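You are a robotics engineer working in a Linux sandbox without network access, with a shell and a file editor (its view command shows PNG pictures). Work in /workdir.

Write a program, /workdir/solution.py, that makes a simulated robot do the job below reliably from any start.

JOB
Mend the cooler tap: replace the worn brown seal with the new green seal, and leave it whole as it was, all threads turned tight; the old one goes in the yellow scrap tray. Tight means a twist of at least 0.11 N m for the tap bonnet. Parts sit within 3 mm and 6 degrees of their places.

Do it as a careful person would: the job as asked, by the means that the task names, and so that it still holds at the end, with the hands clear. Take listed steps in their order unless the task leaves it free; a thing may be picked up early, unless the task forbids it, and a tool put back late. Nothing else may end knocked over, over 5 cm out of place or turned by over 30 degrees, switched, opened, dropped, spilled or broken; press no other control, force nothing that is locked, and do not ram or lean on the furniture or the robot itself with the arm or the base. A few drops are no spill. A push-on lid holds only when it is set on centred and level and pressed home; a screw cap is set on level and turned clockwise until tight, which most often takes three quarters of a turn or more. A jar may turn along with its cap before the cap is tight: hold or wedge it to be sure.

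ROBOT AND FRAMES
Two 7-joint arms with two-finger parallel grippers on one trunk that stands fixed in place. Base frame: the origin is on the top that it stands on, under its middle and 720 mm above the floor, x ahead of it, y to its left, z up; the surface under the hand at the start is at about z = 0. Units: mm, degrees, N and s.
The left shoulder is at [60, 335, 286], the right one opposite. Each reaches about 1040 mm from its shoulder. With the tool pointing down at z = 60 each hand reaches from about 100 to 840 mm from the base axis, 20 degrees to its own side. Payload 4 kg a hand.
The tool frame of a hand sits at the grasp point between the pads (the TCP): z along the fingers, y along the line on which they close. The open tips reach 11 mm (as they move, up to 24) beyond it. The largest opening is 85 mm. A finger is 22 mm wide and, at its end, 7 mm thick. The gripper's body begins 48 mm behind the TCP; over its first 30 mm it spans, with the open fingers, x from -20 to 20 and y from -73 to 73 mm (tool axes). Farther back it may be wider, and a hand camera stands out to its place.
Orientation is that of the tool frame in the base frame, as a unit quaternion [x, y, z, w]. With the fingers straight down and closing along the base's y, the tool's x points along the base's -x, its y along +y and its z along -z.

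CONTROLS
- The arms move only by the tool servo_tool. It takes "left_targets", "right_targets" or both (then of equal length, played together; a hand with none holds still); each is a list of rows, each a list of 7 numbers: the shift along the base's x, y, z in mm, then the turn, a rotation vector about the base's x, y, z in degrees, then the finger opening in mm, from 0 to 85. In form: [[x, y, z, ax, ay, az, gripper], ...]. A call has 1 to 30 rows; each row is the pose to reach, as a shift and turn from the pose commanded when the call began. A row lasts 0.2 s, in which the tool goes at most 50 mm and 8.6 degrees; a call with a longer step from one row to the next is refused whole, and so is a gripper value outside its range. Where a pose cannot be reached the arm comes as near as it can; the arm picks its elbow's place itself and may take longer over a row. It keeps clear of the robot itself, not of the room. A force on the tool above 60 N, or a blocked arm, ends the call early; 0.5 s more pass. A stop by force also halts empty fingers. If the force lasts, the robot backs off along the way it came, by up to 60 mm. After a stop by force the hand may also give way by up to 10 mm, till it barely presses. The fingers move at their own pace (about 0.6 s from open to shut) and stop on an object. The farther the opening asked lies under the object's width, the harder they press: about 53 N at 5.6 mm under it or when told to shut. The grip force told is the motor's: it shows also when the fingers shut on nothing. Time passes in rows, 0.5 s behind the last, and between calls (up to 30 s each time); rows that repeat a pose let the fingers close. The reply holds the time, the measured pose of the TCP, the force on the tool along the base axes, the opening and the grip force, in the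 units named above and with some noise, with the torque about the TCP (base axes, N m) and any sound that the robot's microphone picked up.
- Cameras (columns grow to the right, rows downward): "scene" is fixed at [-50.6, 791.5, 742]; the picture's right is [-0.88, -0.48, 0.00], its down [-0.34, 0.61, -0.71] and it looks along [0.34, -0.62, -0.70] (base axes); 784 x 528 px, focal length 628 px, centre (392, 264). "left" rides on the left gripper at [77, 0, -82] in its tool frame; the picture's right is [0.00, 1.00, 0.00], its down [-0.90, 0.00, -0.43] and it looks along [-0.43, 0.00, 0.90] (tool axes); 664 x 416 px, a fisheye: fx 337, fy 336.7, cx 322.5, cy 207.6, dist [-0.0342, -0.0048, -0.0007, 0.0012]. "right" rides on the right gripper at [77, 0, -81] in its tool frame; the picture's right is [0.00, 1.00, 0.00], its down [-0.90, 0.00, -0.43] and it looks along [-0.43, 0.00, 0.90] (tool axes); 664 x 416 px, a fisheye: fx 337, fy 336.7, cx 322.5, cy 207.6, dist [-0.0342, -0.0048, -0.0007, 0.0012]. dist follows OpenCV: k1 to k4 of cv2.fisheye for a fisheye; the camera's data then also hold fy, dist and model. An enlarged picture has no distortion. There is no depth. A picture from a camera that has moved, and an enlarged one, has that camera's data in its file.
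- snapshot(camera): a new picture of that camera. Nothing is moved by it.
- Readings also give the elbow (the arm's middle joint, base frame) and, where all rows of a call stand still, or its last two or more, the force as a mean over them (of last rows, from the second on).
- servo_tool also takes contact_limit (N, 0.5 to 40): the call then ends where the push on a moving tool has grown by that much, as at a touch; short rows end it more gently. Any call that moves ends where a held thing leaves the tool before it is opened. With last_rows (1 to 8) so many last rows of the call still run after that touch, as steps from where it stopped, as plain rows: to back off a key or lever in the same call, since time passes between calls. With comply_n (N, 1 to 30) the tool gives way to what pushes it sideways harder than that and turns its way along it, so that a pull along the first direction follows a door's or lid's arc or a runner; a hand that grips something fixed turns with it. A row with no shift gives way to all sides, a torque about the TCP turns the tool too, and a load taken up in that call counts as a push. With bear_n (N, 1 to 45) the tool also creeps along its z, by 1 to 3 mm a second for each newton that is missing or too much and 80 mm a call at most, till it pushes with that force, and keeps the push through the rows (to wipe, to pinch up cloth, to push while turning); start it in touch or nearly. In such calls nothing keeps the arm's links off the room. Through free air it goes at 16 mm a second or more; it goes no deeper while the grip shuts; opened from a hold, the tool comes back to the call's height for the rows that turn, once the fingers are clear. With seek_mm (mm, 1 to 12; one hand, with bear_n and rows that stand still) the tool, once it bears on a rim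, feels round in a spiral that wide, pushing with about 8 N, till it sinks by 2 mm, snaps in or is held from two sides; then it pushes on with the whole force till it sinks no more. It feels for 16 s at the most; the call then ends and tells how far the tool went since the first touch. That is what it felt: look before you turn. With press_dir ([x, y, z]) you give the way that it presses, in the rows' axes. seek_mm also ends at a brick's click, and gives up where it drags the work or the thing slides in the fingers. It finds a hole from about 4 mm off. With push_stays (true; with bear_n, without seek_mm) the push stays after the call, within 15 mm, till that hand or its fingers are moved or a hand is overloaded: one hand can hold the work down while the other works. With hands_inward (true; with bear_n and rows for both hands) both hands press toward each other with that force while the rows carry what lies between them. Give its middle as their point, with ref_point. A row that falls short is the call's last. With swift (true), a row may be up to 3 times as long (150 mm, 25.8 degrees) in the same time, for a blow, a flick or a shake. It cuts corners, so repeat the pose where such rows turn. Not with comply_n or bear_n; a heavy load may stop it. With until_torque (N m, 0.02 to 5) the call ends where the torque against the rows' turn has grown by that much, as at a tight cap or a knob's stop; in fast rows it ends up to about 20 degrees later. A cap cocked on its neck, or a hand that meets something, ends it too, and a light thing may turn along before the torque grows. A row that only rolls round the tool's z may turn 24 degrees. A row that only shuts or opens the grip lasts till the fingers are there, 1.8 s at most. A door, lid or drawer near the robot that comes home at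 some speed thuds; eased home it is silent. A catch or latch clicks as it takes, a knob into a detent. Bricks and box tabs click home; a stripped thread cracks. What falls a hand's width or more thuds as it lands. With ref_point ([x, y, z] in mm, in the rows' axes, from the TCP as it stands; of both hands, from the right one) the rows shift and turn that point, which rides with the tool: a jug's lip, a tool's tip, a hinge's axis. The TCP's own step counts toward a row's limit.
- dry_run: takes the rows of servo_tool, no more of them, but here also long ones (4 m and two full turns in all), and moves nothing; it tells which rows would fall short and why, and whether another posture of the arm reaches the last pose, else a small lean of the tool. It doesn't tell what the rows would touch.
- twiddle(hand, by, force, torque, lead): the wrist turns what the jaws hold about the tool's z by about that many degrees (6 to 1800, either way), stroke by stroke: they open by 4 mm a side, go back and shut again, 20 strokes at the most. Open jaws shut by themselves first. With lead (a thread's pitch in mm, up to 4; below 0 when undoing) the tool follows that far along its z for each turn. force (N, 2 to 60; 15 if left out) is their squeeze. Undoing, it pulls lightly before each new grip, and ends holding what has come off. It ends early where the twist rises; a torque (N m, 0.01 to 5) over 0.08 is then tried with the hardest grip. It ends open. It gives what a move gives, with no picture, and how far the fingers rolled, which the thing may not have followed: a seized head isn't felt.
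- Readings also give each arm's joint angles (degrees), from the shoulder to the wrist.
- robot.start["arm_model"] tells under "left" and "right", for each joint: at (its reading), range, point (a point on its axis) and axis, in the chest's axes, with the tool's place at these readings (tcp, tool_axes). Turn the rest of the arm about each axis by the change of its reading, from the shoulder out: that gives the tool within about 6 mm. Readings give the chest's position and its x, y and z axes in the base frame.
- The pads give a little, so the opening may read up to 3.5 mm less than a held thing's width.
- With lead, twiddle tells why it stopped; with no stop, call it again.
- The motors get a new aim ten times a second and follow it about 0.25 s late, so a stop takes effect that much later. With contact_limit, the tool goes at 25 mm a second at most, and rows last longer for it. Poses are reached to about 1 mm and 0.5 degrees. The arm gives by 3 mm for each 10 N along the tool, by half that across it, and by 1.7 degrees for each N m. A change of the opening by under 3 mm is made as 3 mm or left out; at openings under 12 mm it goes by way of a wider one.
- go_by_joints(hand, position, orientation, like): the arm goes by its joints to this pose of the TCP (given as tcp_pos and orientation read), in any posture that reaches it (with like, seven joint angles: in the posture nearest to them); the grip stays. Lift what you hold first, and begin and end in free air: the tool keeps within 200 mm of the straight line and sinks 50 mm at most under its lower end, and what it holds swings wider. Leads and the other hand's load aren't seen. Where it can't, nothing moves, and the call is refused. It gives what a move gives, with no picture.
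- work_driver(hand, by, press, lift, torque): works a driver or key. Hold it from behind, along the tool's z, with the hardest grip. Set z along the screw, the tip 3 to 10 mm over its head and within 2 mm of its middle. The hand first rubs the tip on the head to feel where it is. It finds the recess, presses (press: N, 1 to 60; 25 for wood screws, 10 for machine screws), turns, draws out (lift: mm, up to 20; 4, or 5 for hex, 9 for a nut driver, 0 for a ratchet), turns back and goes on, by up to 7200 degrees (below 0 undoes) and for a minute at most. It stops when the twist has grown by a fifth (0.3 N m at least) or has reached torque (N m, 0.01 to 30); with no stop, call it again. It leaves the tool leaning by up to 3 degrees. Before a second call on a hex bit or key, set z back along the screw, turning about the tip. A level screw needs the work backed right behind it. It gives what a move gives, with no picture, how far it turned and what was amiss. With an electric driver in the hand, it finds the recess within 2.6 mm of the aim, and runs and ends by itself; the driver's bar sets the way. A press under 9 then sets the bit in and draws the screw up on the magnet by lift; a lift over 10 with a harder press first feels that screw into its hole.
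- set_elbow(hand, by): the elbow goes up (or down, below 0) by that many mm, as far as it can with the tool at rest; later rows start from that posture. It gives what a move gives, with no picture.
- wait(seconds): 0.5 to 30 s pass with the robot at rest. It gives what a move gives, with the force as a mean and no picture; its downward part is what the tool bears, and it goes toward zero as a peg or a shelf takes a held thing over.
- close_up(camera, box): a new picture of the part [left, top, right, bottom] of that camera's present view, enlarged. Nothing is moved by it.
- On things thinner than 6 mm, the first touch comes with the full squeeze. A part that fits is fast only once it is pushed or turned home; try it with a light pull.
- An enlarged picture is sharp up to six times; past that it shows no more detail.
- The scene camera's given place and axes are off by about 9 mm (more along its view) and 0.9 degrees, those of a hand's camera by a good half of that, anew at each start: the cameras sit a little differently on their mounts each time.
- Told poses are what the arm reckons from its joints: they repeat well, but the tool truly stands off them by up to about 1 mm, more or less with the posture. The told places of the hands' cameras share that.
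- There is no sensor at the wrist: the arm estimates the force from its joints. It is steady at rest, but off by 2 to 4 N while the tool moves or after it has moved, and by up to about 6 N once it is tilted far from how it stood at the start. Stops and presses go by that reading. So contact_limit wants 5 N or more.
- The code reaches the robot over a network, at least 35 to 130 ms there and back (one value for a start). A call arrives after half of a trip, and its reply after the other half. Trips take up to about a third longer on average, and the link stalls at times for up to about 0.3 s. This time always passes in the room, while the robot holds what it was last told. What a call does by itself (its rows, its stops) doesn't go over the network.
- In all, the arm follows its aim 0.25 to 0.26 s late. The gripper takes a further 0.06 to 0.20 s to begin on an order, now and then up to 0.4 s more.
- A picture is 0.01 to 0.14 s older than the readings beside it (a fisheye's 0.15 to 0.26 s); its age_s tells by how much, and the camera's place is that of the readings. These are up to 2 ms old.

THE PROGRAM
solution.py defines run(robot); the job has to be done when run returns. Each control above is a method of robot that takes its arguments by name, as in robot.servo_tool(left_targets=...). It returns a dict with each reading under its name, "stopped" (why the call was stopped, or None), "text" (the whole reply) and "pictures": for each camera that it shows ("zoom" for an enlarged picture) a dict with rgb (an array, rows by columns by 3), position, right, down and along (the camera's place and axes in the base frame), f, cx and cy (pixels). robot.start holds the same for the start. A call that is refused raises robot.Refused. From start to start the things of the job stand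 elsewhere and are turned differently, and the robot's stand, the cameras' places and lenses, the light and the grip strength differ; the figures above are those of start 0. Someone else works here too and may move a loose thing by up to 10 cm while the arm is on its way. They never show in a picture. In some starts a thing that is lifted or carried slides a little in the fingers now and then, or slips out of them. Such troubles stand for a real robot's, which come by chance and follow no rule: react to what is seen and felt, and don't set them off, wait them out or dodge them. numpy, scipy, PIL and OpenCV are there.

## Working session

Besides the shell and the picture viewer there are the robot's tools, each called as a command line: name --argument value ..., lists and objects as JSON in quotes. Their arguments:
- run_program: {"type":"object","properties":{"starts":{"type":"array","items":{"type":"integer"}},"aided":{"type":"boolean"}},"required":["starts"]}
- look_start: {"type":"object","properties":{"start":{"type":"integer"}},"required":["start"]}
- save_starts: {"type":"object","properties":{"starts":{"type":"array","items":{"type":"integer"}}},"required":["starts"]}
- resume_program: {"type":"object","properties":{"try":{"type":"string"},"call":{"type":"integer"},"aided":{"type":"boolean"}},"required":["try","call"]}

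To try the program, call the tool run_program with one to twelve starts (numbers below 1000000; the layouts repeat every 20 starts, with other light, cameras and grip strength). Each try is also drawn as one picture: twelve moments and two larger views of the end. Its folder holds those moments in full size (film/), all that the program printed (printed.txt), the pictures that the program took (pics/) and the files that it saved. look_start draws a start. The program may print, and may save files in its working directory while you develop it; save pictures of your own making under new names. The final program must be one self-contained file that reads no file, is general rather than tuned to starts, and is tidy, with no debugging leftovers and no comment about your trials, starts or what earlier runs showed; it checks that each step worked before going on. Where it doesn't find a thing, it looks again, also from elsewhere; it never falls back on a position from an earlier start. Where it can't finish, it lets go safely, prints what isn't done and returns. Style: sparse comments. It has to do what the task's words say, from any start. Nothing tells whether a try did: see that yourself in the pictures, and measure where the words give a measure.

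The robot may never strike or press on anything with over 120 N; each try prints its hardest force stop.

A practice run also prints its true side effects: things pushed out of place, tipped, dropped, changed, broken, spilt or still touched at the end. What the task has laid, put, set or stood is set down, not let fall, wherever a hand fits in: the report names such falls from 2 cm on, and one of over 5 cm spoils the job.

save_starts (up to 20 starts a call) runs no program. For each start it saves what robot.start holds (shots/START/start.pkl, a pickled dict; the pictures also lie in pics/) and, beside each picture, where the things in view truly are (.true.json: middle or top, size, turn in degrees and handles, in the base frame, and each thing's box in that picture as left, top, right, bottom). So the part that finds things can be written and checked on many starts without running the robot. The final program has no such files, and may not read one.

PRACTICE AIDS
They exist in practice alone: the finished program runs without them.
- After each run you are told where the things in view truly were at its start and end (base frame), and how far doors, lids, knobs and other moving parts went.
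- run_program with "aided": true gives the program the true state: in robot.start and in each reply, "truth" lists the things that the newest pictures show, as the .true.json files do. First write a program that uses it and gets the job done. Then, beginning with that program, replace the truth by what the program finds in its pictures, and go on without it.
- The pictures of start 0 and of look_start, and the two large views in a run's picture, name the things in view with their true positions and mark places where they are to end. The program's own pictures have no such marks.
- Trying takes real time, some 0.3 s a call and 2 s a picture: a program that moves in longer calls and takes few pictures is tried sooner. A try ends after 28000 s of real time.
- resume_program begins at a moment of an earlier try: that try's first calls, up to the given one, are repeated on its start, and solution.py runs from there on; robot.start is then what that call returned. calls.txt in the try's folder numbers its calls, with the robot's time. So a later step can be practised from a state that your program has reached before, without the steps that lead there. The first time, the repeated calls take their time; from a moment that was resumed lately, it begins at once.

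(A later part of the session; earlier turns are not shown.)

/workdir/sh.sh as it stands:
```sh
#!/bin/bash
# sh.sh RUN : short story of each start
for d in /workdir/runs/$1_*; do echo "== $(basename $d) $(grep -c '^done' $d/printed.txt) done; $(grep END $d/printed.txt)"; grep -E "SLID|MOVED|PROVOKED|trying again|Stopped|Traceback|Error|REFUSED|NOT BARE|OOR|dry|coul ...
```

run_program --starts '[40,41,42,43,44,45,46,47,48,49,50,34]' --aided true

```text
start 40: the program ran to its end; ended at 323 s after 209 calls; force stops 0; side effects: ct worn was dropped, not set down; picture: runs/026_start40/film.png
truly, at the start (base frame, mm): new green seal middle [195.0, 512.0, 31.0], turned -97.0 degrees; tap bonnet middle [238.0, 300.0, 69.0], turned -90.0 degrees; blue tap paddle middle [217.0, 300.0, 97.0], turned -90.0 degrees; yellow scrap tray inside top [258.0, 80.0, 4.0], turned -90.0 degrees; cooler tap leaflet middle [434.0, 402.0, 133.0], turned -84.0 degrees; yellow scrap tray middle [258.0, 80.0, 13.0], turned -90.0 degrees; thing middle [429.0, -221.0, 43.0], turned 180.0 degrees; thing middle [605.0, -219.0, 44.0], turned 180.0 degrees; thing middle [428.0, 821.0, 42.0], turned 180.0 degrees
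truly, at the end (base frame, mm): new green seal middle [195.0, 512.0, 31.0], turned -97.0 degrees; tap spring middle [341.0, -59.0, 12.0], turned -99.0 degrees; tap bonnet middle [139.0, 160.0, 17.0], turned 25.0 degrees; blue tap paddle middle [403.0, 32.0, 10.0], turned -121.0 degrees; worn brown seal middle [260.0, 79.0, 35.0], turned -113.0 degrees; yellow scrap tray inside top [258.0, 80.0, 4.0], turned -90.0 degrees; yellow scrap tray middle [258.0, 80.0, 13.0], turned -90.0 degrees; thing middle [429.0, -221.0, 43.0], turned 180.0 degrees

start 41: the program ran to its end; ended at 614 s after 390 calls; force stops 0; side effects: none; picture: runs/026_start41/film.png
truly, at the start (base frame, mm): new green seal middle [199.0, 183.0, 31.0], turned 133.0 degrees; tap bonnet middle [188.0, 0.0, 69.0], turned -90.0 degrees; blue tap paddle middle [167.0, 0.0, 97.0], turned -90.0 degrees; yellow scrap tray inside top [208.0, -220.0, 4.0], turned -90.0 degrees; cooler tap leaflet middle [532.0, -87.0, 133.0], turned -89.0 degrees; thing middle [556.0, 522.0, 43.0], turned 180.0 degrees; thing middle [378.0, 521.0, 42.0], turned 180.0 degrees; yellow scrap tray middle [208.0, -220.0, 13.0], turned -90.0 degrees
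truly, at the end (base frame, mm): tap bonnet middle [188.0, 0.0, 69.0], turned -18.0 degrees; blue tap paddle middle [167.0, -1.0, 97.0], turned -88.0 degrees; worn brown seal middle [208.0, -220.0, 35.0], turned -91.0 degrees; yellow scrap tray inside top [208.0, -221.0, 4.0], turned -90.0 degrees

start 42: the program ran to its end; ended at 508 s after 298 calls; force stops 0; side effects: none; picture: runs/026_start42/film.png
truly, at the start (base frame, mm): new green seal middle [444.0, -33.0, 31.0], turned -104.0 degrees; tap bonnet middle [350.0, -62.0, 69.0], turned 0.0 degrees; blue tap paddle middle [350.0, -83.0, 97.0], turned 0.0 degrees; yellow scrap tray inside top [570.0, -42.0, 4.0], turned 0.0 degrees; cooler tap leaflet middle [401.0, 229.0, 133.0], turned 16.0 degrees; yellow scrap tray middle [570.0, -42.0, 13.0], turned 0.0 degrees; thing middle [871.0, 129.0, 43.0], turned -90.0 degrees
truly, at the end (base frame, mm): new green seal middle [350.0, -63.0, 71.0], turned -105.0 degrees; tap spring middle [468.0, -362.0, 7.0], turned -178.0 degrees; tap bonnet middle [198.0, -108.0, 17.0], turned 105.0 degrees; blue tap paddle middle [648.0, -313.0, 10.0], turned 20.0 degrees; worn brown seal middle [570.0, -43.0, 35.0], turned -16.0 degrees; yellow scrap tray inside top [570.0, -42.0, 4.0], turned 0.0 degrees

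start 43: the program ran to its end; ended at 922 s after 827 calls; force stops 0; side effects: none; picture: runs/026_start43/film.png
truly, at the start (base frame, mm): new green seal middle [175.0, 21.0, 31.0], turned 116.0 degrees; tap bonnet middle [350.0, -62.0, 69.0], turned 0.0 degrees; blue tap paddle middle [350.0, -83.0, 97.0], turned 0.0 degrees; yellow scrap tray inside top [570.0, -42.0, 4.0], turned 0.0 degrees; cooler tap leaflet middle [433.0, 213.0, 133.0], turned -15.0 degrees; yellow scrap tray middle [570.0, -42.0, 13.0], turned 0.0 degrees
truly, at the end (base frame, mm): new green seal middle [368.0, -54.0, 67.0], turned 125.0 degrees; tap spring middle [481.0, -179.0, 12.0], turned -31.0 degrees; tap bonnet middle [200.0, -100.0, 17.0], turned 105.0 degrees; blue tap paddle middle [357.0, -232.0, 10.0], turned -54.0 degrees; worn brown seal middle [570.0, -43.0, 35.0], turned -16.0 degrees; yellow scrap tray inside top [570.0, -42.0, 4.0], turned 0.0 degrees

start 44: the program ran to its end; ended at 347 s after 228 calls; force stops 0; side effects: ct worn was dropped, not set down; picture: runs/026_start44/film.png
truly, at the start (base frame, mm): new green seal middle [162.0, 453.0, 31.0], turned 162.0 degrees; tap bonnet middle [238.0, 300.0, 69.0], turned -90.0 degrees; blue tap paddle middle [217.0, 300.0, 97.0], turned -90.0 degrees; yellow scrap tray inside top [258.0, 80.0, 4.0], turned -90.0 degrees; yellow scrap tray middle [258.0, 80.0, 13.0], turned -90.0 degrees; cooler tap leaflet middle [436.0, 397.0, 133.0], turned -94.0 degrees; thing middle [429.0, -221.0, 43.0], turned 180.0 degrees; thing middle [428.0, 821.0, 42.0], turned 180.0 degrees; thing middle [605.0, -219.0, 44.0], turned 180.0 degrees
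truly, at the end (base frame, mm): new green seal middle [162.0, 453.0, 31.0], turned 162.0 degrees; tap spring middle [364.0, -32.0, 7.0], turned -68.0 degrees; tap bonnet middle [507.0, -63.0, 20.0], turned 52.0 degrees; blue tap paddle middle [119.0, 156.0, 10.0], turned -76.0 degrees; worn brown seal middle [257.0, 80.0, 35.0], turned -112.0 degrees; yellow scrap tray inside top [258.0, 80.0, 4.0], turned -90.0 degrees; yellow scrap tray middle [258.0, 80.0, 13.0], turned -90.0 degrees

start 45: the program ran to its end; ended at 830 s after 563 calls; force stops 0; side effects: none; picture: runs/026_start45/film.png
truly, at the start (base frame, mm): new green seal middle [206.0, 414.0, 31.0], turned 152.0 degrees; tap bonnet middle [288.0, 300.0, 69.0], turned -90.0 degrees; blue tap paddle middle [267.0, 300.0, 97.0], turned -90.0 degrees; yellow scrap tray inside top [308.0, 80.0, 4.0], turned -90.0 degrees; cooler tap leaflet middle [526.0, 396.0, 133.0], turned -72.0 degrees; yellow scrap tray middle [308.0, 80.0, 13.0], turned -90.0 degrees; thing middle [479.0, -221.0, 43.0], turned 180.0 degrees
truly, at the end (base frame, mm): new green seal middle [288.0, 300.0, 71.0], turned 106.0 degrees; tap bonnet middle [288.0, 300.0, 69.0], turned -104.0 degrees; blue tap paddle middle [264.0, 300.0, 97.0], turned -91.0 degrees; worn brown seal middle [309.0, 80.0, 35.0], turned -104.0 degrees; yellow scrap tray inside top [308.0, 80.0, 4.0], turned -90.0 degrees; yellow scrap tray middle [308.0, 80.0, 13.0], turned -90.0 degrees

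start 46: the program ran to its end; ended at 556 s after 377 calls; force stops 0; side effects: none; picture: runs/026_start46/film.png
truly, at the start (base frame, mm): new green seal middle [406.0, 329.0, 31.0], turned 110.0 degrees; tap bonnet middle [288.0, 300.0, 69.0], turned -90.0 degrees; blue tap paddle middle [267.0, 300.0, 97.0], turned -90.0 degrees; yellow scrap tray inside top [308.0, 80.0, 4.0], turned -90.0 degrees; yellow scrap tray middle [308.0, 80.0, 13.0], turned -90.0 degrees; cooler tap leaflet middle [567.0, 337.0, 133.0], turned -93.0 degrees; thing middle [479.0, -221.0, 43.0], turned 180.0 degrees
truly, at the end (base frame, mm): new green seal middle [288.0, 299.0, 71.0], turned -160.0 degrees; tap spring middle [251.0, -127.0, 7.0], turned 88.0 degrees; tap bonnet middle [159.0, 20.0, 17.0], turned -42.0 degrees; blue tap paddle middle [140.0, 153.0, 10.0], turned -70.0 degrees; worn brown seal middle [308.0, 80.0, 35.0], turned -104.0 degrees; yellow scrap tray inside top [308.0, 80.0, 4.0], turned -90.0 degrees; yellow scrap tray middle [308.0, 80.0, 13.0], turned -90.0 degrees

start 47: the program ran to its end; ended at 1069 s after 671 calls; force stops 0; side effects: none; picture: runs/026_start47/film.png
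truly, at the start (base frame, mm): new green seal middle [391.0, -167.0, 31.0], turned -125.0 degrees; tap bonnet middle [238.0, -350.0, 69.0], turned -90.0 degrees; blue tap paddle middle [217.0, -350.0, 97.0], turned -90.0 degrees; yellow scrap tray inside top [258.0, -570.0, 4.0], turned -90.0 degrees; cooler tap leaflet middle [529.0, -280.0, 133.0], turned -91.0 degrees; yellow scrap tray middle [258.0, -570.0, 13.0], turned -90.0 degrees; thing middle [428.0, 171.0, 42.0], turned 180.0 degrees
truly, at the end (base frame, mm): tap bonnet middle [238.0, -350.0, 69.0], turned 5.0 degrees; blue tap paddle middle [217.0, -350.0, 97.0], turned -92.0 degrees; worn brown seal middle [258.0, -569.0, 35.0], turned 166.0 degrees; yellow scrap tray inside top [258.0, -570.0, 4.0], turned -90.0 degrees; thing middle [428.0, 171.0, 42.0], turned 180.0 degrees

start 48: the program ran to its end; ended at 626 s after 456 calls; force stops 0; side effects: none; picture: runs/026_start48/film.png
truly, at the start (base frame, mm): new green seal middle [99.0, 215.0, 31.0], turned 94.0 degrees; tap bonnet middle [288.0, 300.0, 69.0], turned -90.0 degrees; blue tap paddle middle [267.0, 300.0, 97.0], turned -90.0 degrees; yellow scrap tray inside top [308.0, 80.0, 4.0], turned -90.0 degrees; yellow scrap tray middle [308.0, 80.0, 13.0], turned -90.0 degrees; cooler tap leaflet middle [577.0, 367.0, 133.0], turned -106.0 degrees; thing middle [479.0, -221.0, 43.0], turned 180.0 degrees; thing middle [655.0, -219.0, 44.0], turned 180.0 degrees; thing middle [478.0, 821.0, 42.0], turned 180.0 degrees
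truly, at the end (base frame, mm): new green seal middle [288.0, 299.0, 71.0], turned 169.0 degrees; tap spring middle [289.0, 300.0, 70.0], turned -86.0 degrees; tap bonnet middle [484.0, 6.0, 20.0], turned -75.0 degrees; blue tap paddle middle [160.0, 155.0, 10.0], turned -75.0 degrees; worn brown seal middle [308.0, 81.0, 35.0], turned -105.0 degrees; yellow scrap tray inside top [308.0, 80.0, 4.0], turned -90.0 degrees; cooler tap leaflet middle [577.0, 367.0, 133.0], turned -106.0 degrees

start 49: the program ran to its end; ended at 602 s after 464 calls; force stops 0; side effects: none; picture: runs/026_start49/film.png
truly, at the start (base frame, mm): new green seal middle [196.0, 195.0, 31.0], turned -30.0 degrees; tap bonnet middle [188.0, 0.0, 69.0], turned -90.0 degrees; blue tap paddle middle [167.0, 0.0, 97.0], turned -90.0 degrees; yellow scrap tray inside top [208.0, -220.0, 4.0], turned -90.0 degrees; cooler tap leaflet middle [526.0, -112.0, 133.0], turned -93.0 degrees; thing middle [378.0, 521.0, 42.0], turned 180.0 degrees; yellow scrap tray middle [208.0, -220.0, 13.0], turned -90.0 degrees; thing middle [556.0, 522.0, 43.0], turned 180.0 degrees
truly, at the end (base frame, mm):

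start 50: the program ran to its end; ended at 332 s after 217 calls; force stops 0; side effects: ct worn was dropped, not set down; picture: runs/026_start50/film.png
truly, at the start (base frame, mm): new green seal middle [225.0, 11.0, 31.0], turned 110.0 degrees; tap bonnet middle [288.0, -200.0, 69.0], turned -90.0 degrees; blue tap paddle middle [267.0, -200.0, 97.0], turned -90.0 degrees; yellow scrap tray inside top [183.0, -132.0, 4.0], turned 67.0 degrees; cooler tap leaflet middle [509.0, -128.0, 133.0], turned -72.0 degrees; thing middle [479.0, -721.0, 43.0], turned 180.0 degrees; thing middle [655.0, -719.0, 44.0], turned -180.0 degrees; thing middle [478.0, 321.0, 42.0], turned 180.0 degrees
truly, at the end (base frame, mm): new green seal middle [225.0, 11.0, 31.0], turned 110.0 degrees; tap spring middle [300.0, -41.0, 12.0], turned -86.0 degrees; tap bonnet middle [281.0, -340.0, 17.0], turned -7.0 degrees; blue tap paddle middle [212.0, 119.0, 10.0], turned -56.0 degrees; worn brown seal middle [183.0, -132.0, 35.0], turned -112.0 degrees; yellow scrap tray inside top [183.0, -132.0, 4.0], turned 67.0 degrees; cooler tap leaflet middle [509.0, -128.0, 133.0], turned -72.0 degrees

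start 34: the program ran to its end; ended at 326 s after 213 calls; force stops 0; side effects: none; picture: runs/026_start34/film.png
truly, at the start (base frame, mm): new green seal middle [119.0, 276.0, 31.0], turned -124.0 degrees; tap bonnet middle [238.0, 300.0, 69.0], turned -90.0 degrees; blue tap paddle middle [217.0, 300.0, 97.0], turned -90.0 degrees; yellow scrap tray inside top [258.0, 80.0, 4.0], turned -90.0 degrees; yellow scrap tray middle [258.0, 80.0, 13.0], turned -90.0 degrees; cooler tap leaflet middle [498.0, 284.0, 133.0], turned -108.0 degrees; thing middle [428.0, 821.0, 42.0], turned 180.0 degrees; thing middle [429.0, -221.0, 43.0], turned 180.0 degrees; thing middle [606.0, 822.0, 43.0], turned 180.0 degrees
truly, at the end (base frame, mm): new green seal middle [119.0, 276.0, 31.0], turned -124.0 degrees; tap spring middle [119.0, 161.0, 12.0], turned -110.0 degrees; tap bonnet middle [410.0, -31.0, 17.0], turned -19.0 degrees; blue tap paddle middle [324.0, -54.0, 10.0], turned -46.0 degrees; worn brown seal middle [258.0, 82.0, 35.0], turned -86.0 degrees; yellow scrap tray inside top [258.0, 80.0, 4.0], turned -90.0 degrees; yellow scrap tray middle [258.0, 80.0, 13.0], turned -90.0 degrees
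```

```bash
cd /workdir && ./sh.sh 026 220 12
```

```text
== 026_start34 4 done; [  326 #213] END real 469 | blue tap paddle [324.0, -54.0, 10.0] tilt 0 yaw -46.0 tap bonnet [410.0, -31.0, 17.0] tilt 0 yaw -19.0 tap spring [119.0, 161.0, 12.0] tilt 0 yaw -110.0 worn brown seal [258.0, 82.0, 35.0] tilt 0 yaw -86.0 new green seal [119.0, 276.0, 31.0] tilt 0 yaw -124.0
[  184 #103] servo_tool {} right [420.4, -38.3, 48.3] F [-1.0, -2.7, 1.2] Tz 0.06 w 61.7 [ 34  41  -8 102   9  37  89] PROVOKED: the held thing left the tool  
a part slipped out of the fingers; trying again
[  245 #150] servo_tool {} right [257.8, 78.8, 75.4] F [-1.4, -1.9, 0.7] Tz -0.02 w 28.8 [ 68  36   5 103  -4  41  -1] PROVOKED: the held thing left the tool  
a part slipped out of the fingers; trying again
Stopped: the worn seal is not to be found. Not done: scrap the worn seal, put the new seal in, put the spring in, screw the bonnet tight, press the paddle on.
== 026_start40 4 done; [  322 #209] END real 450 | blue tap paddle [403.0, 32.0, 10.0] tilt 0 yaw -121.0 tap bonnet [139.0, 160.0, 17.0] tilt 0 yaw 25.0 tap spring [341.0, -59.0, 12.0] tilt 0 yaw -99.0 worn brown seal [260.0, 79.0, 35.0] tilt 0 yaw -113.0 new green seal [195.0, 512.0, 31.0] tilt 0 yaw -97.0
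[  242 #145] servo_tool {} right [257.7, 78.3, 190.0] F [1.2, 0.3, 1.3] Tz 0.07 w 28.8 [ 85  28  31  96 -16  60  11] PROVOKED: the held thing left the tool thud 
a part slipped out of the fingers; trying again
Stopped: the worn seal is not to be found. Not done: scrap the worn seal, put the new seal in, put the spring in, screw the bonnet tight, press the paddle on.
== 026_start41 9 done; [  614 #390] END real 873 | blue tap paddle [167.0, -1.0, 97.0] tilt 0 yaw -88.0 tap bonnet [188.0, 0.0, 69.0] tilt 0 yaw -18.0 tap spring [188.0, 0.0, 70.0] tilt 0 yaw -94.0 worn brown seal [208.0, -220.0, 35.0] tilt 0 yaw -91.0 new green seal [188.0, 0.0, 71.0] tilt 0 yaw 119.0
[  210 #130] servo_tool {} left [340.5, -101.4, 49.4] F [0.9, 0.2, 2.2] Tz 0.31 w 62.4 [ 61  45   7  91  -7  45 -81] PROVOKED: the held thing left the tool  
a part slipped out of the fingers; trying again
[  317 #208] servo_tool {} left [343.1, 36.5, 71.9] F [0.5, 0.2, 1.4] Tz 0.3 w 28.8 [ 39  42 -10  96   7  59  -8] PROVOKED: the held thing left the tool  
a part slipped out of the fingers; trying again
== 026_start42 6 done; [  508 #298] END real 888 | blue tap paddle [648.0, -313.0, 10.0] tilt 0 yaw 20.0 tap bonnet [198.0, -108.0, 17.0] tilt 0 yaw 105.0 tap spring [468.0, -362.0, 7.0] tilt 90 yaw -178.0 worn brown seal [570.0, -43.0, 35.0] tilt 0 yaw -16.0 new green seal [350.0, -63.0, 71.0] tilt 0 yaw -105.0
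[  171 #100] SLID tap bonnet [-0.5  0.5 13.6  0. ] [-0.   0.2  9.9  0. ] at [199.9, -100.1, 149.9]
[  174 #103] servo_tool {} right [200.5, -99.5, 49.0] F [0.5, -0.3, -1.5] Tz -0.04 w 60.8 [ 50  27 -10 138  16  16  75] PROVOKED: the held thing left the tool  
a part slipped out of the fingers; trying again
[  210 #132] servo_tool {} right [439.7, -199.8, 84.6] F [0.2, -1.4, -1.5] Tz 0.01 w 38.0 [ 25  31   9 114  -8  36   5] PROVOKED: the held thing left the tool thud 
a part slipped out of the fingers; trying again
the spring is not as it was; trying again
the spring is not as it was; trying again
[  346 #244] MOVED blue tap paddle [328.0, -217.0, 10.0] [327.0, -218.0, 136.0] tilt 1 yaw -30.0
[  359 #246] SLID tap spring [  52.2 -199.5  144.4   90. ] [169.7  77.2 143.1  90. ] at [499.8, -178.2, 150.0]
[  359 #246] MOVED blue tap paddle [327.0, -218.0, 136.0] [506.0, -192.0, 136.0] tilt 0 yaw 20.0
[  360 #248] NOT BARE [ 500. -180.    0.]
the place for the spring is not free; trying again
== 026_start43 5 done; [  922 #827] END real 1406 | blue tap paddle [357.0, -232.0, 10.0] tilt 0 yaw -54.0 tap bonnet [200.0, -100.0, 17.0] tilt 0 yaw 105.0 tap spring [481.0, -179.0, 12.0] tilt 0 yaw -31.0 worn brown seal [570.0, -43.0, 35.0] tilt 0 yaw -16.0 new green seal [368.0, -54.0, 67.0] tilt 101 yaw 125.0
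[   90 #56] servo_tool {} right [359.9, -220.1, 44.8] F [2.8, -0.5, 3.6] Tz 0.03 w 42.8 [ 16  30  -6 130   8  20  32] PROVOKED: the held thing left the tool  
a part slipped out of the fingers; trying again
[  286 #187] servo_tool {} right [349.3, -63.2, 149.4] F [0.7, -1.8, 0.0] Tz 0.07 w 28.8 [ 39  23  -5 110   3  47   0] PROVOKED: the held thing left the tool  
a part slipped out of the fingers; trying again
the new seal is not as it was; trying again
the new seal is not as it was; trying again
the new seal is not as it was; trying again
the new seal is not as it was; trying again
the new seal is not as it was; trying again
the new seal is not as it was; trying again
the new seal is not as it was; trying again
the new seal is not as it was; trying again
== 026_start44 4 done; [  347 #228] END real 478 | blue tap paddle [119.0, 156.0, 10.0] tilt 0 yaw -76.0 tap bonnet [507.0, -63.0, 20.0] tilt 90 yaw 52.0 tap spring [364.0, -32.0, 7.0] tilt 90 yaw -68.0 worn brown seal [257.0, 80.0, 35.0] tilt 0 yaw -112.0 new green seal [162.0, 453.0, 31.0] tilt 0 yaw 162.0
[  183 #104] servo_tool {} right [399.7, 20.5, 149.8] F [1.3, 1.0, 0.1] Tz -0.08 w 61.6 [46 33  1 92  0 55 90] PROVOKED: the held thing left the tool thud 
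a part slipped out of the fingers; trying again
[  219 #132] servo_tool {} right [380.4, -40.0, 51.7] F [0.5, 1.1, -0.6] Tz -0.04 w 37.2 [ 55  38  18 109 -19  36  21] PROVOKED: the held thing left the tool  
a part slipped out of the fingers; trying again
[  257 #164] servo_tool {} right [256.7, 78.7, 150.6] F [-0.3, 0.6, 0.6] Tz -0.07 w 28.8 [ 76  30  17  99 -11  53   6] PROVOKED: the held thing left the tool  
a part slipped out of the fingers; trying again
Stopped: the worn seal is not to be found. Not done: scrap the worn seal, put the new seal in, put the spring in, screw the bonnet tight, press the paddle on.
== 026_start45 8 done; [  830 #563] END real 1178 | blue tap paddle [264.0, 300.0, 97.0] tilt 20 yaw -91.0 tap bonnet [288.0, 300.0, 69.0] tilt 0 yaw -104.0 tap spring [288.0, 300.0, 70.0] tilt 0 yaw -46.0 worn brown seal [309.0, 80.0, 35.0] tilt 0 yaw -104.0 new green seal [288.0, 300.0, 71.0] tilt 1 yaw 106.0
[  206 #120] servo_tool {} right [179.7, -20.1, 149.5] F [1.3, 0.1, 0.1] Tz -0.14 w 37.2 [ 82  16  17 122  -7  43  14] PROVOKED: the held thing left the tool thud 
a part slipped out of the fingers; trying again
[  391 #260] servo_tool {} right [288.1, 299.3, 150.2] F [0.9, 0.4, 1.4] Tz 0.06 w 61.5 [73 58 11 40 -9 82  8] PROVOKED: the held thing left the tool  
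a part slipped out of the fingers; trying again
[  626 #385] servo_tool {} right [288.7, 299.0, 135.6] F [-0.5, -0.1, 1.9] Tz -0.1 w 42.9 [ 75  59  17  42 -14  80 -63] PROVOKED: the held thing left the tool  
a part slipped out of the fingers; trying again
the paddle is not as it was; trying again
the paddle is not as it was; trying again
the paddle is not as it was; trying again
the paddle is not as it was; trying again
the paddle is not as it was; trying again
the paddle is not as it was; trying again
== 026_start46 6 done; [  556 #377] END real 839 | blue tap paddle [140.0, 153.0, 10.0] tilt 0 yaw -70.0 tap bonnet [159.0, 20.0, 17.0] tilt 0 yaw -42.0 tap spring [251.0, -127.0, 7.0] tilt 90 yaw 88.0 worn brown seal [308.0, 80.0, 35.0] tilt 0 yaw -104.0 new green seal [288.0, 299.0, 71.0] tilt 0 yaw -160.0
[  214 #125] SLID tap spring [-0.3  0.3 21.9  1. ] [-186.   -35.5  133.7   33. ] at [440.4, -20.9, 150.5]
a part slipped out of the fingers; trying again
[  217 #126] MOVED tap spring [284.0, -128.0, 17.0] [251.0, -127.0, 7.0] tilt 90 yaw 88.0
[  329 #223] servo_tool {} right [289.1, 300.0, 150.1] F [-0.9, 0.7, 1.6] Tz 0.12 w 28.7 [ 74  59  12  40 -10  82   9] PROVOKED: the held thing left the tool  
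a part slipped out of the fingers; trying again
[  352 #240] servo_tool {} right [394.6, 75.6, 149.6] F [0.2, 1.5, 1.0] Tz 0.2 w 28.7 [ 59  38  15  84 -11  60  14] PROVOKED: the held thing left the tool thud 
a part slipped out of the fingers; trying again
[  378 #262] servo_tool {} right [296.8, 283.7, 149.7] F [-0.9, 0.5, 2.0] Tz 0.19 w 28.7 [ 73  56  12  45 -10  79   5] PROVOKED: the held thing left the tool thud 
a part slipped out of the fingers; trying again
[  381 #263] MOVED new green seal [354.0, 242.0, 32.0] [369.0, 189.0, 10.0] tilt 90 yaw 88.0
the fingers missed the new seal; trying again
Stopped: the spring lies where no hand can take it. Not done: put the spring in, screw the bonnet tight, press the paddle on.
== 026_start47 9 done; [ 1069 #671] END real 1413 | blue tap paddle [217.0, -350.0, 97.0] tilt 0 yaw -92.0 tap bonnet [238.0, -350.0, 69.0] tilt 0 yaw 5.0 tap spring [238.0, -350.0, 70.0] tilt 0 yaw -99.0 worn brown seal [258.0, -569.0, 35.0] tilt 0 yaw 166.0 new green seal [238.0, -350.0, 71.0] tilt 0 yaw 152.0
[  243 #147] SLID worn brown seal [-0.3 -0.4 24.   0. ] [-1.2 -0.6 25.5 43. ] at [257.4, -451.9, 141.0]
[  250 #151] SLID worn brown seal [-1.2 -0.6 25.5 43. ] [-1.5 -0.1 25.9  3. ] at [180.9, -99.4, 149.9]
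[  392 #250] servo_tool {} left [237.4, -349.6, 149.7] F [1.2, -0.4, 1.7] Tz 0.13 w 28.8 [74 67 -8 21  7 92 -2] PROVOKED: the held thing left the tool  
a part slipped out of the fingers; trying again
[  440 #285] servo_tool {} left [236.3, -349.5, 149.9] F [0.2, 0.6, 0.6] Tz 0.17 w 28.8 [74 67 -7 21  6 92 -1] PROVOKED: the held thing left the tool  
a part slipped out of the fingers; trying again
[  442 #286] MOVED new green seal [227.0, -295.0, 11.0] [197.0, -283.0, 10.0] tilt 90 yaw -22.0
[  569 #373] servo_tool {} left [236.8, -349.7, 149.8] F [-1.7, 0.6, 1.5] Tz 0.07 w 28.8 [  71   69  -30   20 -152  -93  174] PROVOKED: the held thing left the tool  
a part slipped out of the fingers; trying again
[  572 #374] MOVED new green seal [186.0, -303.0, 22.0] [171.0, -352.0, 10.0] tilt 90 yaw -121.0
the new seal needs another grip; trying again
the fingers missed the new seal; trying again
== 026_start48 7 done; [  626 #456] END real 931 | blue tap paddle [160.0, 155.0, 10.0] tilt 0 yaw -75.0 tap bonnet [484.0, 6.0, 20.0] tilt 90 yaw -75.0 tap spring [289.0, 300.0, 70.0] tilt 0 yaw -86.0 worn brown seal [308.0, 81.0, 35.0] tilt 0 yaw -105.0 new green seal [288.0, 299.0, 71.0] tilt 0 yaw 169.0
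[  180 #104] servo_tool {} right [460.1, 0.2, 83.0] F [-0.1, 0.8, 0.5] Tz 0.11 w 60.9 [ 32  43 -12  88  10  50  88] PROVOKED: the held thing left the tool thud 
a part slipped out of the fingers; trying again
the bonnet is not as it was; trying again
the bonnet is not as it was; trying again
the bonnet is not as it was; trying again
the bonnet is not as it was; trying again
the bonnet is not as it was; trying again
the bonnet is not as it was; trying again
the bonnet is not as it was; trying again
the bonnet is not as it was; trying again
the bonnet is not as it was; trying again
the bonnet is not as it was; trying again
== 026_start49 7 done; [  602 #464] END real 986 | blue tap paddle [280.0, 130.0, 10.0] tilt 0 yaw -60.0 tap bonnet [378.0, 150.0, 17.0] tilt 180 yaw 19.0 tap spring [188.0, 0.0, 70.0] tilt 0 yaw -89.0 worn brown seal [188.0, 1.0, 71.0] tilt 0 yaw -89.0 new green seal [196.0, 195.0, 31.0] tilt 0 yaw -30.0
[  178 #98] servo_tool {} left [319.9, 241.5, 149.6] F [0.8, 0.9, -1.0] Tz 0.07 w 61.6 [ 55  11  43 132 -12  41 -78] PROVOKED: the held thing left the tool thud 
a part slipped out of the fingers; trying again
the bonnet is not as it was; trying again
the bonnet is not as it was; trying again
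Stopped: the bonnet is not to be found. Not done: screw the bonnet tight, press the paddle on.
== 026_start50 4 done; [  332 #217] END real 470 | blue tap paddle [212.0, 119.0, 10.0] tilt 0 yaw -56.0 tap bonnet [281.0, -340.0, 17.0] tilt 0 yaw -7.0 tap spring [300.0, -41.0, 12.0] tilt 0 yaw -86.0 worn brown seal [183.0, -132.0, 35.0] tilt 0 yaw -112.0 new green seal [225.0, 11.0, 31.0] tilt 0 yaw 110.0
[   95 #59] servo_tool {} left [219.5, 120.3, 45.0] F [0.9, -0.7, 0.4] Tz 0.14 w 42.9 [ 52  27   0 140   1  13 -68] PROVOKED: the held thing left the tool  
a part slipped out of the fingers; trying again
[  255 #158] servo_tool {} left [183.2, -132.1, 149.6] F [-0.3, -2.0, 0.3] Tz -0.01 w 28.9 [70 32 -7 93  5 55 -4] PROVOKED: the held thing left the tool thud 
a part slipped out of the fingers; trying again
Stopped: the worn seal is not to be found. Not done: scrap the worn seal, put the new seal in, put the spring in, screw the bonnet tight, press the paddle on.
```

```bash
cd /workdir; cat ex/lg.py; for s in 42 48 49; do echo == $s; grep -A14 -m1 -E "done: put the (spring|new seal) in" runs/026_start$s/printed.txt | cut -c1-210; done; grep -A16 "done: put the spring" runs/026_start49/printed.txt | cut -c1-200 | tail -3;  grep -A14 "done: put the spring" runs/026_start48/printed.txt | cut -c1-200
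```

```text
import sys,pickle,glob,time; sys.path.insert(0,'/workdir')
import core
from core import *
np.set_printoptions(suppress=True,precision=1,linewidth=200)
_L={}
def log(run):
    if run not in _L: _L.clear(); _L[run]=pickle.load(open(glob.glob(f'/workdir/runs/{run}/log.pkl')[0],'rb'))
    return _L[run]
def view(e):
    c=e['cam']; pic=dict(rgb=cv2.imdecode(e['jpg'],1),position=c['p'],right=c['R'][:,0],down=c['R'][:,1],along=c['R'][:,2],f=c['focal'][0],fy=c['focal'][1],cx=c['centre'][0]+.5,cy=c['centre'][1]+.5,dist=c['dist'],model='fisheye' if c['dist'] is not None else None)
    return View(pic,grey=c['grey'],hand=Body(hand_shape(e['hand'][2]),*e['hand'][:2]))
def others(e): return [Body(getattr(core,n),p,R) for n,p,R in e['others']]
def draw(v,bodies,oth=(),txt='',size=490,col=(0,0,255),crop=None):
    im=(v.rgb-3).astype(np.uint8)[...,::-1].copy()
    if crop is not None:
        c=v.project(np.array(crop[0],float)); h=v.focal[0]*crop[1]/length(crop[0]-v.p); o=c-h; k=size/(2*h)
    else: o=np.zeros(2); k=size/max(v.size)
    im=cv2.warpAffine(im,np.array([[k,0,-k*o[0]],[0,k,-k*o[1]]]),(size,size),flags=cv2.INTER_LINEAR)
    for b in bodies:
        P=b.world(b.shape.edges(b.local(v.p),1.5)[0]); ok=v.shows(P)
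        for q in oth: ok&=~q.hides(P,v.p)
        for u in (v.project(P[ok])-o)*k: cv2.circle(im,tuple(np.round(u*16).astype(int)),12,col,-1,cv2.LINE_AA,4)
    cv2.putText(im,txt,(3,14),0,.5,(0,255,255),1); return im
def sheet(ims,cols=4,out='m0.png'):
    while len(ims)%cols: ims.append(ims[0]*0)
    cv2.imwrite(out,np.vstack([np.hstack(ims[i:i+cols]) for i in range(0,len(ims),cols)]))
if __name__=='__main__':
    ims=[]
    for a in sys.argv[1:]:
        run,idx=a.split(':')
        for i in map(int,idx.split(',')):
            e=log(run)[i]; b=Body(getattr(core,e['shape']),*e['body']); h=b.shape.hull
            ims.append(draw(view(e),[b],others(e),f"{run} {i} {e['fn']} {e['shape']} {e['score']:.2f}",crop=(b.world((h.min(0)+h.max(0))/2),48) if e['shape']!='TRAY' else None))
    sheet(ims)
== 42
done: put the new seal in
[  296 #203] fit recognise SPRING p [ 468.4 -372.1    7.5] yaw 91.8 up 0.0 score 0.28 err [0.  1.9 0.5] -178.0 90 cpu 0.5 log 13
the spring is not as it was; trying again
[  302 #211] fit recognise SPRING p [ 457.6 -363.4    7.5] yaw 4.0 up 0.0 score 0.2 err [ 1.5 -0.5  0.5] -178.0 90 cpu 0.4 log 14
[  302 #212] fit recognise SPRING p [ 483.2 -180.8    7.5] yaw 7.2 up 0.0 score 0.01 err [ 27.1 182.7   0.5] -178.0 90 cpu 0.3 log 15
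[  305 #217] fit recognise SPRING p [ 457.6 -357.3    7.5] yaw 1.4 up 0.0 score 0.21 err [1.6 5.  0.5] -178.0 90 cpu 0.4 log 16
[  305 #218] fit recognise SPRING p [ 485.5 -171.3    7.5] yaw 6.4 up 0.0 score 0.0 err [ 29.5 192.    0.5] -178.0 90 cpu 0.3 log 17
[  309 #223] fit recognise SPRING p [ 327.2 -217.9    7.5] yaw 69.2 up 0.0 score 0.32 err [-136.5  155.3    0.5] -178.0 90 cpu 0.4 log 18
[  309 #223] search -> None right [ 356.6 -193.4  219.7] -70 0  | tap spring [468.0, -362.0, 7.0] tilt 90 yaw -178.0
[  316 #228] fit recognise SPRING p [ 350.6 -211.7    7.5] yaw 157.4 up 0.0 score 0.4 err [-128.5  155.     0.5] -178.0 90 cpu 0.4 log 19
the spring is not as it was; trying again
[  318 #229] pick -> False right [ 340.  -184.5  151. ] 42 -20  | 
[  328 #234] fit recognise SPRING p [ 339.7 -214.8    7.5] yaw 150.8 up 0.0 score 0.4 err [-138.8  153.1    0.5] -178.0 90 cpu 0.3 log 20
[  335 #238] fit recognise SPRING p [ 343.5 -210.8    7.5] yaw 145.4 up 0.0 score 0.43 err [-134.4  158.     0.5] -178.0 90 cpu 0.4 log 21
[  346 #244] MOVED blue tap paddle [328.0, -217.0, 10.0] [327.0, -218.0, 136.0] tilt 1 yaw -30.0
== 48
done: put the new seal in
[  332 #218] fit recognise SPRING p [160.2  19.4   0. ] yaw 4.2 up 1.0 score 0.6 err [ 0.2 -0.6 -0. ] -89.0 0 cpu 0.4 log 14
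[  338 #222] fit recognise SPRING p [160.2  19.2   0. ] yaw 5.2 up 1.0 score 0.61 err [ 0.2 -0.8 -0. ] -89.0 0 cpu 0.4 log 15
[  345 #225] pick -> True right [159.6  18.7 149.8] 1 0  | tap spring [160.0, 19.0, 128.0] tilt 0 yaw -88.0
[  363 #236] servo_tool {'contact_limit': 7} right [289.1, 300.3, 91.7] F [1.0, 0.4, 2.2] Tz 0.12 w 14.5 [68 62 -6 45  6 74  2] stopped in row 23 (right hand): TOUCH  
[  363 #236] insert -> [288.8 299.9  92.2] right [289.1 300.3  91.7] 5 0  | tap spring [289.0, 300.0, 70.0] tilt 0 yaw -86.0
[  366 #241] fit on_axis SPRING p [289.2 299.4  56.3] yaw -180.0 up 1.0 score 0.56 err [ 0.2 -0.6 -1.7] -86.0 0 cpu 0.2 log 16
done: put the spring in
[  372 #246] fit recognise BONNET p [498.8  10.6  19.4] yaw -165.8 up 0.0 score 0.41 err [-1.8  0.4 -0.6] -75.0 90 cpu 0.6 log 17
the bonnet is not as it was; trying again
[  382 #253] fit recognise BONNET p [467.6   1.6  19.4] yaw 13.8 up 0.0 score 0.34 err [ 0.3 -0.3 -0.6] -75.0 90 cpu 0.5 log 18
the bonnet is not as it was; trying again
[  392 #260] fit recognise BONNET p [498.7  10.3  19.4] yaw -165.6 up 0.0 score 0.42 err [-1.9  0.1 -0.6] -75.0 90 cpu 0.4 log 19
the bonnet is not as it was; trying again
[  402 #267] fit recognise BONNET p [467.8   1.6  19.4] yaw 14.0 up 0.0 score 0.35 err [ 0.4 -0.3 -0.6] -75.0 90 cpu 0.4 log 20
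== 49
done: put the new seal in
[  384 #265] fit recognise SPRING p [320.1 239.4   0. ] yaw -4.4 up 1.0 score 0.55 err [132.1 239.4 -58. ] -89.0 0 cpu 0.3 log 32
[  390 #269] fit recognise SPRING p [320.5 239.2   0. ] yaw 5.2 up 1.0 score 0.53 err [132.5 239.2 -58. ] -89.0 0 cpu 0.5 log 33
[  401 #275] pick -> True left [320.6 238.8 149.9] 5 0  | tap spring [188.0, 0.0, 70.0] tilt 0 yaw -89.0
[  417 #284] servo_tool {'contact_limit': 7} left [188.4, -0.5, 90.1] F [0.7, -0.8, -0.4] Tz -0.11 w 14.0 [ 59  27 -12 120  10  34  -3] stopped in row 24 (left hand): TOUCH  
[  417 #284] insert -> [188.3  -0.4  93.2] left [188.4  -0.5  90.1] -6 0  | tap spring [188.0, 0.0, 70.0] tilt 0 yaw -89.0
[  426 #294] fit on_axis SPRING p [188.5  -0.6  56.9] yaw -179.8 up 1.0 score 0.5 err [ 0.5 -0.6 -1.1] -89.0 0 cpu 0.2 log 34
done: put the spring in
[  426 #294] pick -> False left [188.1  -1.2 150.3] -6 0  | 
[  431 #299] fit recognise BONNET p [143.5  30.   23.4] yaw 1.4 up 0.0 score 0.28 err [-217.3 -119.6    6.4] 19.0 180 cpu 0.6 log 35
the bonnet is not as it was; trying again
[  436 #306] fit recognise BONNET p [147.    8.8  23.4] yaw -0.2 up 0.0 score 0.22 err [-213.8 -141.2    6.4] 19.0 180 cpu 0.5 log 36
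[  436 #307] fit recognise BONNET p [181.2 -14.2  23.4] yaw 91.4 up 0.0 score 0.18 err [-197.3 -147.     6.4] 19.0 180 cpu 0.6 log 37
[  436 #308] fit recognise BONNET p [206.   -9.6  23.4] yaw 106.0 up 0.0 score 0.09 err [-176.7 -143.2    6.4] 19.0 180 cpu 0.5 log 38
[  436 #309] fit recognise BONNET p [ 68.9 152.8  19.4] yaw -150.8 up 0.0 score 0.02 err [-324.1   -5.6    2.4] 19.0 180 cpu 0.5 log 39
[  457 #320] go_by_joints {} right [460.9, -203.9, 431.0] F [1.3, 1.5, 1.3] Tz -0.13 w 85.1 [16 15 -1 66  0 99  0]   
[  485 #345] calibrate [300. 240.   0.] 6 [3.75, -1.76, 8.12, 0.04, 0.2, 0.39] [ 97.8 102.7 103.7]
[  492 #350] fit recognise BONNET p [146.3  45.3  23.4] yaw 1.4 up 0.0 score 0.21 err [-214.6 -104.3    6.4] 19.0 180 cpu 0.7 log 41
done: put the spring in
[  372 #246] fit recognise BONNET p [498.8  10.6  19.4] yaw -165.8 up 0.0 score 0.41 err [-1.8  0.4 -0.6] -75.0 90 cpu 0.6 log 17
the bonnet is not as it was; trying again
[  382 #253] fit recognise BONNET p [467.6   1.6  19.4] yaw 13.8 up 0.0 score 0.34 err [ 0.3 -0.3 -0.6] -75.0 90 cpu 0.5 log 18
the bonnet is not as it was; trying again
[  392 #260] fit recognise BONNET p [498.7  10.3  19.4] yaw -165.6 up 0.0 score 0.42 err [-1.9  0.1 -0.6] -75.0 90 cpu 0.4 log 19
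the bonnet is not as it was; trying again
[  402 #267] fit recognise BONNET p [467.8   1.6  19.4] yaw 14.0 up 0.0 score 0.35 err [ 0.4 -0.3 -0.6] -75.0 90 cpu 0.4 log 20
the bonnet is not as it was; trying again
[  411 #274] fit recognise BONNET p [498.7  10.2  19.4] yaw -165.4 up 0.0 score 0.41 err [-1.9 -0.1 -0.6] -75.0 90 cpu 0.6 log 21
the bonnet is not as it was; trying again
[  419 #278] go_by_joints {} right [374.1, 41.8, 656.1] F [-1.1, -0.3, 0.2] Tz -0.25 w 75.2 [50  4  1 50  0 85  0]   
[  421 #279] go_by_joints {} right [352.1, 15.6, 1081.8] F [-1.1, -0.7, 3.2] Tz 0.52 w 75.2 [48  3 -2 23  0 46  0]   
[  424 #280] go_by_joints {} left [495.4, 546.6, 656.9] F [0.9, -2.2, -1.0] Tz 0.37 w 85.3 [-21   4   6  51  -1  84   0]   
[  426 #281] go_by_joints {} left [436.5, 517.0, 430.9] F [-0.1, -3.6, -0.2] Tz 0.02 w 85.3 [-26  15   1  66   0  99   0]   
```

```bash
cd /workdir && grep -E "fit recognise|search" runs/026_start49/printed.txt | head -30 | cut -c1-150;  grep -E "fit recognise" runs/026_start4[35]/printed.txt | tail -8 | cut -c20-170; grep -E "fit (recognise|on_axis)" runs/026_start43/printed.txt | sed -n 1,8p | cut -c1-150
```

```text
[  186 #108] fit recognise BONNET p [378.6 149.2  34.3] yaw 3.0 up -1.0 score 0.51 err [ 0.6 -0.8  0.2] 19.0 180 cpu 0.7 log 3
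[  186 #109] fit recognise BONNET p [378.7 149.3  34.3] yaw 3.2 up -1.0 score 0.51 err [ 0.7 -0.7  0.1] 19.0 180 cpu 0.6 log 4
[  186 #110] fit recognise BONNET p [214.5 384.3  19.4] yaw -13.8 up 0.0 score 0.02 err [-146.9  230.2    2.4] 19.0 180 cpu 0.5 log 5
[  194 #117] fit recognise BONNET p [316.5 358.9  19.4] yaw -80.8 up 0.0 score 0.02 err [-58.7 191.9   2.4] 19.0 180 cpu 0.6 log 6
[  194 #118] fit recognise BONNET p [379.  149.2  34.3] yaw 6.4 up -1.0 score 0.5 err [ 1.  -0.8  0.2] 19.0 180 cpu 0.6 log 7
[  194 #119] fit recognise BONNET p [378.9 149.4  34.3] yaw 3.0 up -1.0 score 0.5 err [ 0.9 -0.6  0.2] 19.0 180 cpu 0.6 log 8
[  199 #124] fit recognise BONNET p [339.  285.6  19.4] yaw -176.2 up 0.0 score 0.01 err [-56.1 134.4   2.4] 19.0 180 cpu 0.6 log 9
[  199 #125] fit recognise BONNET p [378.6 149.1  34.3] yaw -2.0 up -1.0 score 0.5 err [ 0.6 -0.9  0.1] 19.0 180 cpu 0.6 log 10
[  199 #126] fit recognise BONNET p [378.7 149.1  34.3] yaw -0.4 up -1.0 score 0.51 err [ 0.7 -0.9  0.2] 19.0 180 cpu 0.6 log 11
[  199 #127] fit recognise BONNET p [240.8  24.6  23.4] yaw 135.0 up 0.0 score 0.28 err [-149.3 -113.3    6.4] 19.0 180 cpu 0.5 log 12
[  212 #136] fit recognise BONNET p [379.  149.4  34.3] yaw 6.8 up -1.0 score 0.5 err [ 1.  -0.6  0.2] 19.0 180 cpu 0.5 log 13
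[  212 #137] fit recognise BONNET p [379.1 149.5  34.3] yaw 5.4 up -1.0 score 0.5 err [ 1.1 -0.5  0.2] 19.0 180 cpu 0.5 log 14
[  227 #150] fit recognise BONNET p [185.4 376.5  19.4] yaw -32.8 up 0.0 score 0.03 err [-178.2  217.2    2.4] 19.0 180 cpu 0.7 log 15
[  227 #151] fit recognise BONNET p [123.    4.3  19.4] yaw 89.2 up 0.0 score 0.15 err [-254.8 -128.6    2.4] 19.0 180 cpu 0.6 log 16
[  227 #152] fit recognise BONNET p [-41.5 224.5  19.4] yaw 68.4 up 0.0 score 0.01 err [-413.2   90.5    2.4] 19.0 180 cpu 0.6 log 17
[  234 #157] fit recognise BONNET p [378.  149.   34.3] yaw 2.0 up -1.0 score 0.45 err [-0.  -1.   0.1] 19.0 180 cpu 0.6 log 18
[  234 #158] fit recognise BONNET p [377.9 149.1  34.3] yaw -1.0 up -1.0 score 0.45 err [-0.1 -0.9  0.2] 19.0 180 cpu 0.6 log 19
[  234 #159] fit recognise BONNET p [182.5 206.4  19.4] yaw 37.4 up 0.0 score 0.22 err [-181.9   66.8    2.4] 19.0 180 cpu 0.5 log 20
[  234 #160] fit recognise BONNET p [171.7  59.   23.4] yaw -90.0 up 0.0 score 0.41 err [-206.3 -108.2    6.4] 19.0 180 cpu 0.7 log 21
[  234 #160] search -> None left [235.6  94.4 220. ] 23 0  | tap bonnet [378.0, 150.0, 17.0] tilt 180 yaw 19.0
[  301 #209] fit recognise SEAL p [ 208.4 -219.4    4. ] yaw -5.4 up 1.0 score 0.54 err [  20.4 -220.4  -36.5] -89.0 0 cpu 0.9 log 26
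[  312 #214] fit recognise SEAL p [196.4 194.7   0. ] yaw -2.4 up 1.0 score 0.55 err [ 0.4 -0.3 -0.5] -30.0 0 cpu 0.8 log 27
[  318 #218] fit recognise SEAL p [196.7 194.2   0. ] yaw -0.8 up 1.0 score 0.49 err [ 0.7 -0.8 -0.5] -30.0 0 cpu 0.7 log 28
[  346 #237] fit recognise SEAL p [ 339.8 -100.6    0. ] yaw 1.2 up 1.0 score 0.59 err [ 143.8 -295.6   -0.5] -30.0 0 cpu 0.6 log 29
[  352 #241] fit recognise SEAL p [ 339.6 -101.     0. ] yaw -0.0 up 1.0 score 0.52 err [ 143.6 -296.    -0.5] -30.0 0 cpu 0.7 log 30
[  384 #265] fit recognise SPRING p [320.1 239.4   0. ] yaw -4.4 up 1.0 score 0.55 err [132.1 239.4 -58. ] -89.0 0 cpu 0.3 log 32
[  390 #269] fit recognise SPRING p [320.5 239.2   0. ] yaw 5.2 up 1.0 score 0.53 err [132.5 239.2 -58. ] -89.0 0 cpu 0.5 log 33
[  431 #299] fit recognise BONNET p [143.5  30.   23.4] yaw 1.4 up 0.0 score 0.28 err [-217.3 -119.6    6.4] 19.0 180 cpu 0.6 log 35
[  436 #306] fit recognise BONNET p [147.    8.8  23.4] yaw -0.2 up 0.0 score 0.22 err [-213.8 -141.2    6.4] 19.0 180 cpu 0.5 log 36
[  436 #307] fit recognise BONNET p [181.2 -14.2  23.4] yaw 91.4 up 0.0 score 0.18 err [-197.3 -147.     6.4] 19.0 180 cpu 0.6 log 37
inted.txt:[  784 #517] fit recognise PADDLE p [227.8 286.8  14.6] yaw 0.8 up 0.0 score 0.34 err [-15.6  -3.4 -82.4] -91.0 20 cpu 1.2 log 44
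inted.txt:[  788 #524] fit recognise PADDLE p [266.2 303.7  25. ] yaw 179.8 up -0.98 score 0.35 err [-16.6   3.8 -85. ] -91.0 20 cpu 0.9 log 45
inted.txt:[  793 #529] fit recognise PADDLE p [252.2 298.9  25. ] yaw 175.8 up -0.98 score 0.26 err [-30.5   0.3 -85. ] -91.0 20 cpu 1.0 log 46
inted.txt:[  797 #536] fit recognise PADDLE p [258.3 299.3   4. ] yaw 177.6 up 1.0 score 0.38 err [-26.4   0.2 -83.5] -91.0 20 cpu 0.9 log 47
inted.txt:[  804 #541] fit recognise PADDLE p [215.6 299.6  14.6] yaw -5.2 up 0.0 score 0.19 err [-26.9   7.2 -82.4] -91.0 20 cpu 1.2 log 48
inted.txt:[  809 #548] fit recognise PADDLE p [262.3 304.1   4. ] yaw 179.6 up 1.0 score 0.36 err [-22.4   4.2 -83.5] -91.0 20 cpu 1.2 log 49
inted.txt:[  815 #553] fit recognise PADDLE p [222.7 304.7  18.6] yaw -1.0 up 0.0 score 0.3 err [-20.7  -5.2 -78.4] -91.0 20 cpu 1.3 log 50
inted.txt:[  821 #559] fit recognise PADDLE p [256.  298.4  25. ] yaw -177.4 up -0.98 score 0.26 err [-26.7  -2.5 -85. ] -91.0 20 cpu 1.3 log 51
[   99 #65] fit recognise PADDLE p [ 373.4 -220.     0. ] yaw -144.0 up 1.0 score 0.67 err [-0.4 -0.2 -0.5] -54.0 0 cpu 1.5 log 2
[  257 #166] fit recognise SEAL p [569.5 -43.9   4. ] yaw 0.2 up 1.0 score 0.6 err [-0.5 -0.9 -0.5] -16.0 0 cpu 0.6 log 8
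[  263 #171] fit recognise SEAL p [175.   20.9   0. ] yaw 4.4 up 1.0 score 0.59 err [-0.  -0.1 -0.5] 116.0 0 cpu 0.5 log 9
[  268 #175] fit recognise SEAL p [175.4  21.3   0. ] yaw 1.6 up 1.0 score 0.57 err [ 0.4  0.3 -0.5] 116.0 0 cpu 0.7 log 10
[  296 #197] fit on_axis STEM p [347.9 -61.1  42.7] yaw -90.4 up 1.0 score 0.1 err [-20.1  -7.1   6.2] 125.0 101 cpu 0.3 log 11
[  298 #203] fit recognise SEAL p [325.3 -85.1  14.5] yaw -7.0 up 0.0 score 0.16 err [-12.4 -34.8 -52.5] 125.0 101 cpu 0.7 log 12
[  303 #208] fit recognise SEAL p [ 800.5 -107.3   10.5] yaw 1.6 up 0.0 score 0.17 err [463.  -52.5 -56.5] 125.0 101 cpu 0.8 log 13
[  303 #209] fit recognise SEAL p [ 942.9 -150.5   14.7] yaw -88.6 up -0.19 score 0.1 err [574.1 -66.6 -58.1] 125.0 101 cpu 0.7 log 14
```

```bash
cd /workdir && python3 ex/lg.py 026_start49:3,21 026_start48:17,18 026_start42:13,14,18 026_start43:11,12 026_start45:47,49 026_start44:6; grep -E "fit recog" runs/026_start44/printed.txt | cut -c1-150
```

```text
[  189 #112] fit recognise BONNET p [522.1 -74.6  19.4] yaw 144.2 up 0.0 score 0.45 err [ 1.2 -1.6 -0.6] 52.0 90 cpu 0.6 log 3
[  228 #141] fit recognise SPRING p [352.9 -36.7   7.5] yaw 22.0 up 0.0 score 0.35 err [ 0.  -0.2  0.5] -68.0 90 cpu 0.4 log 5
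```

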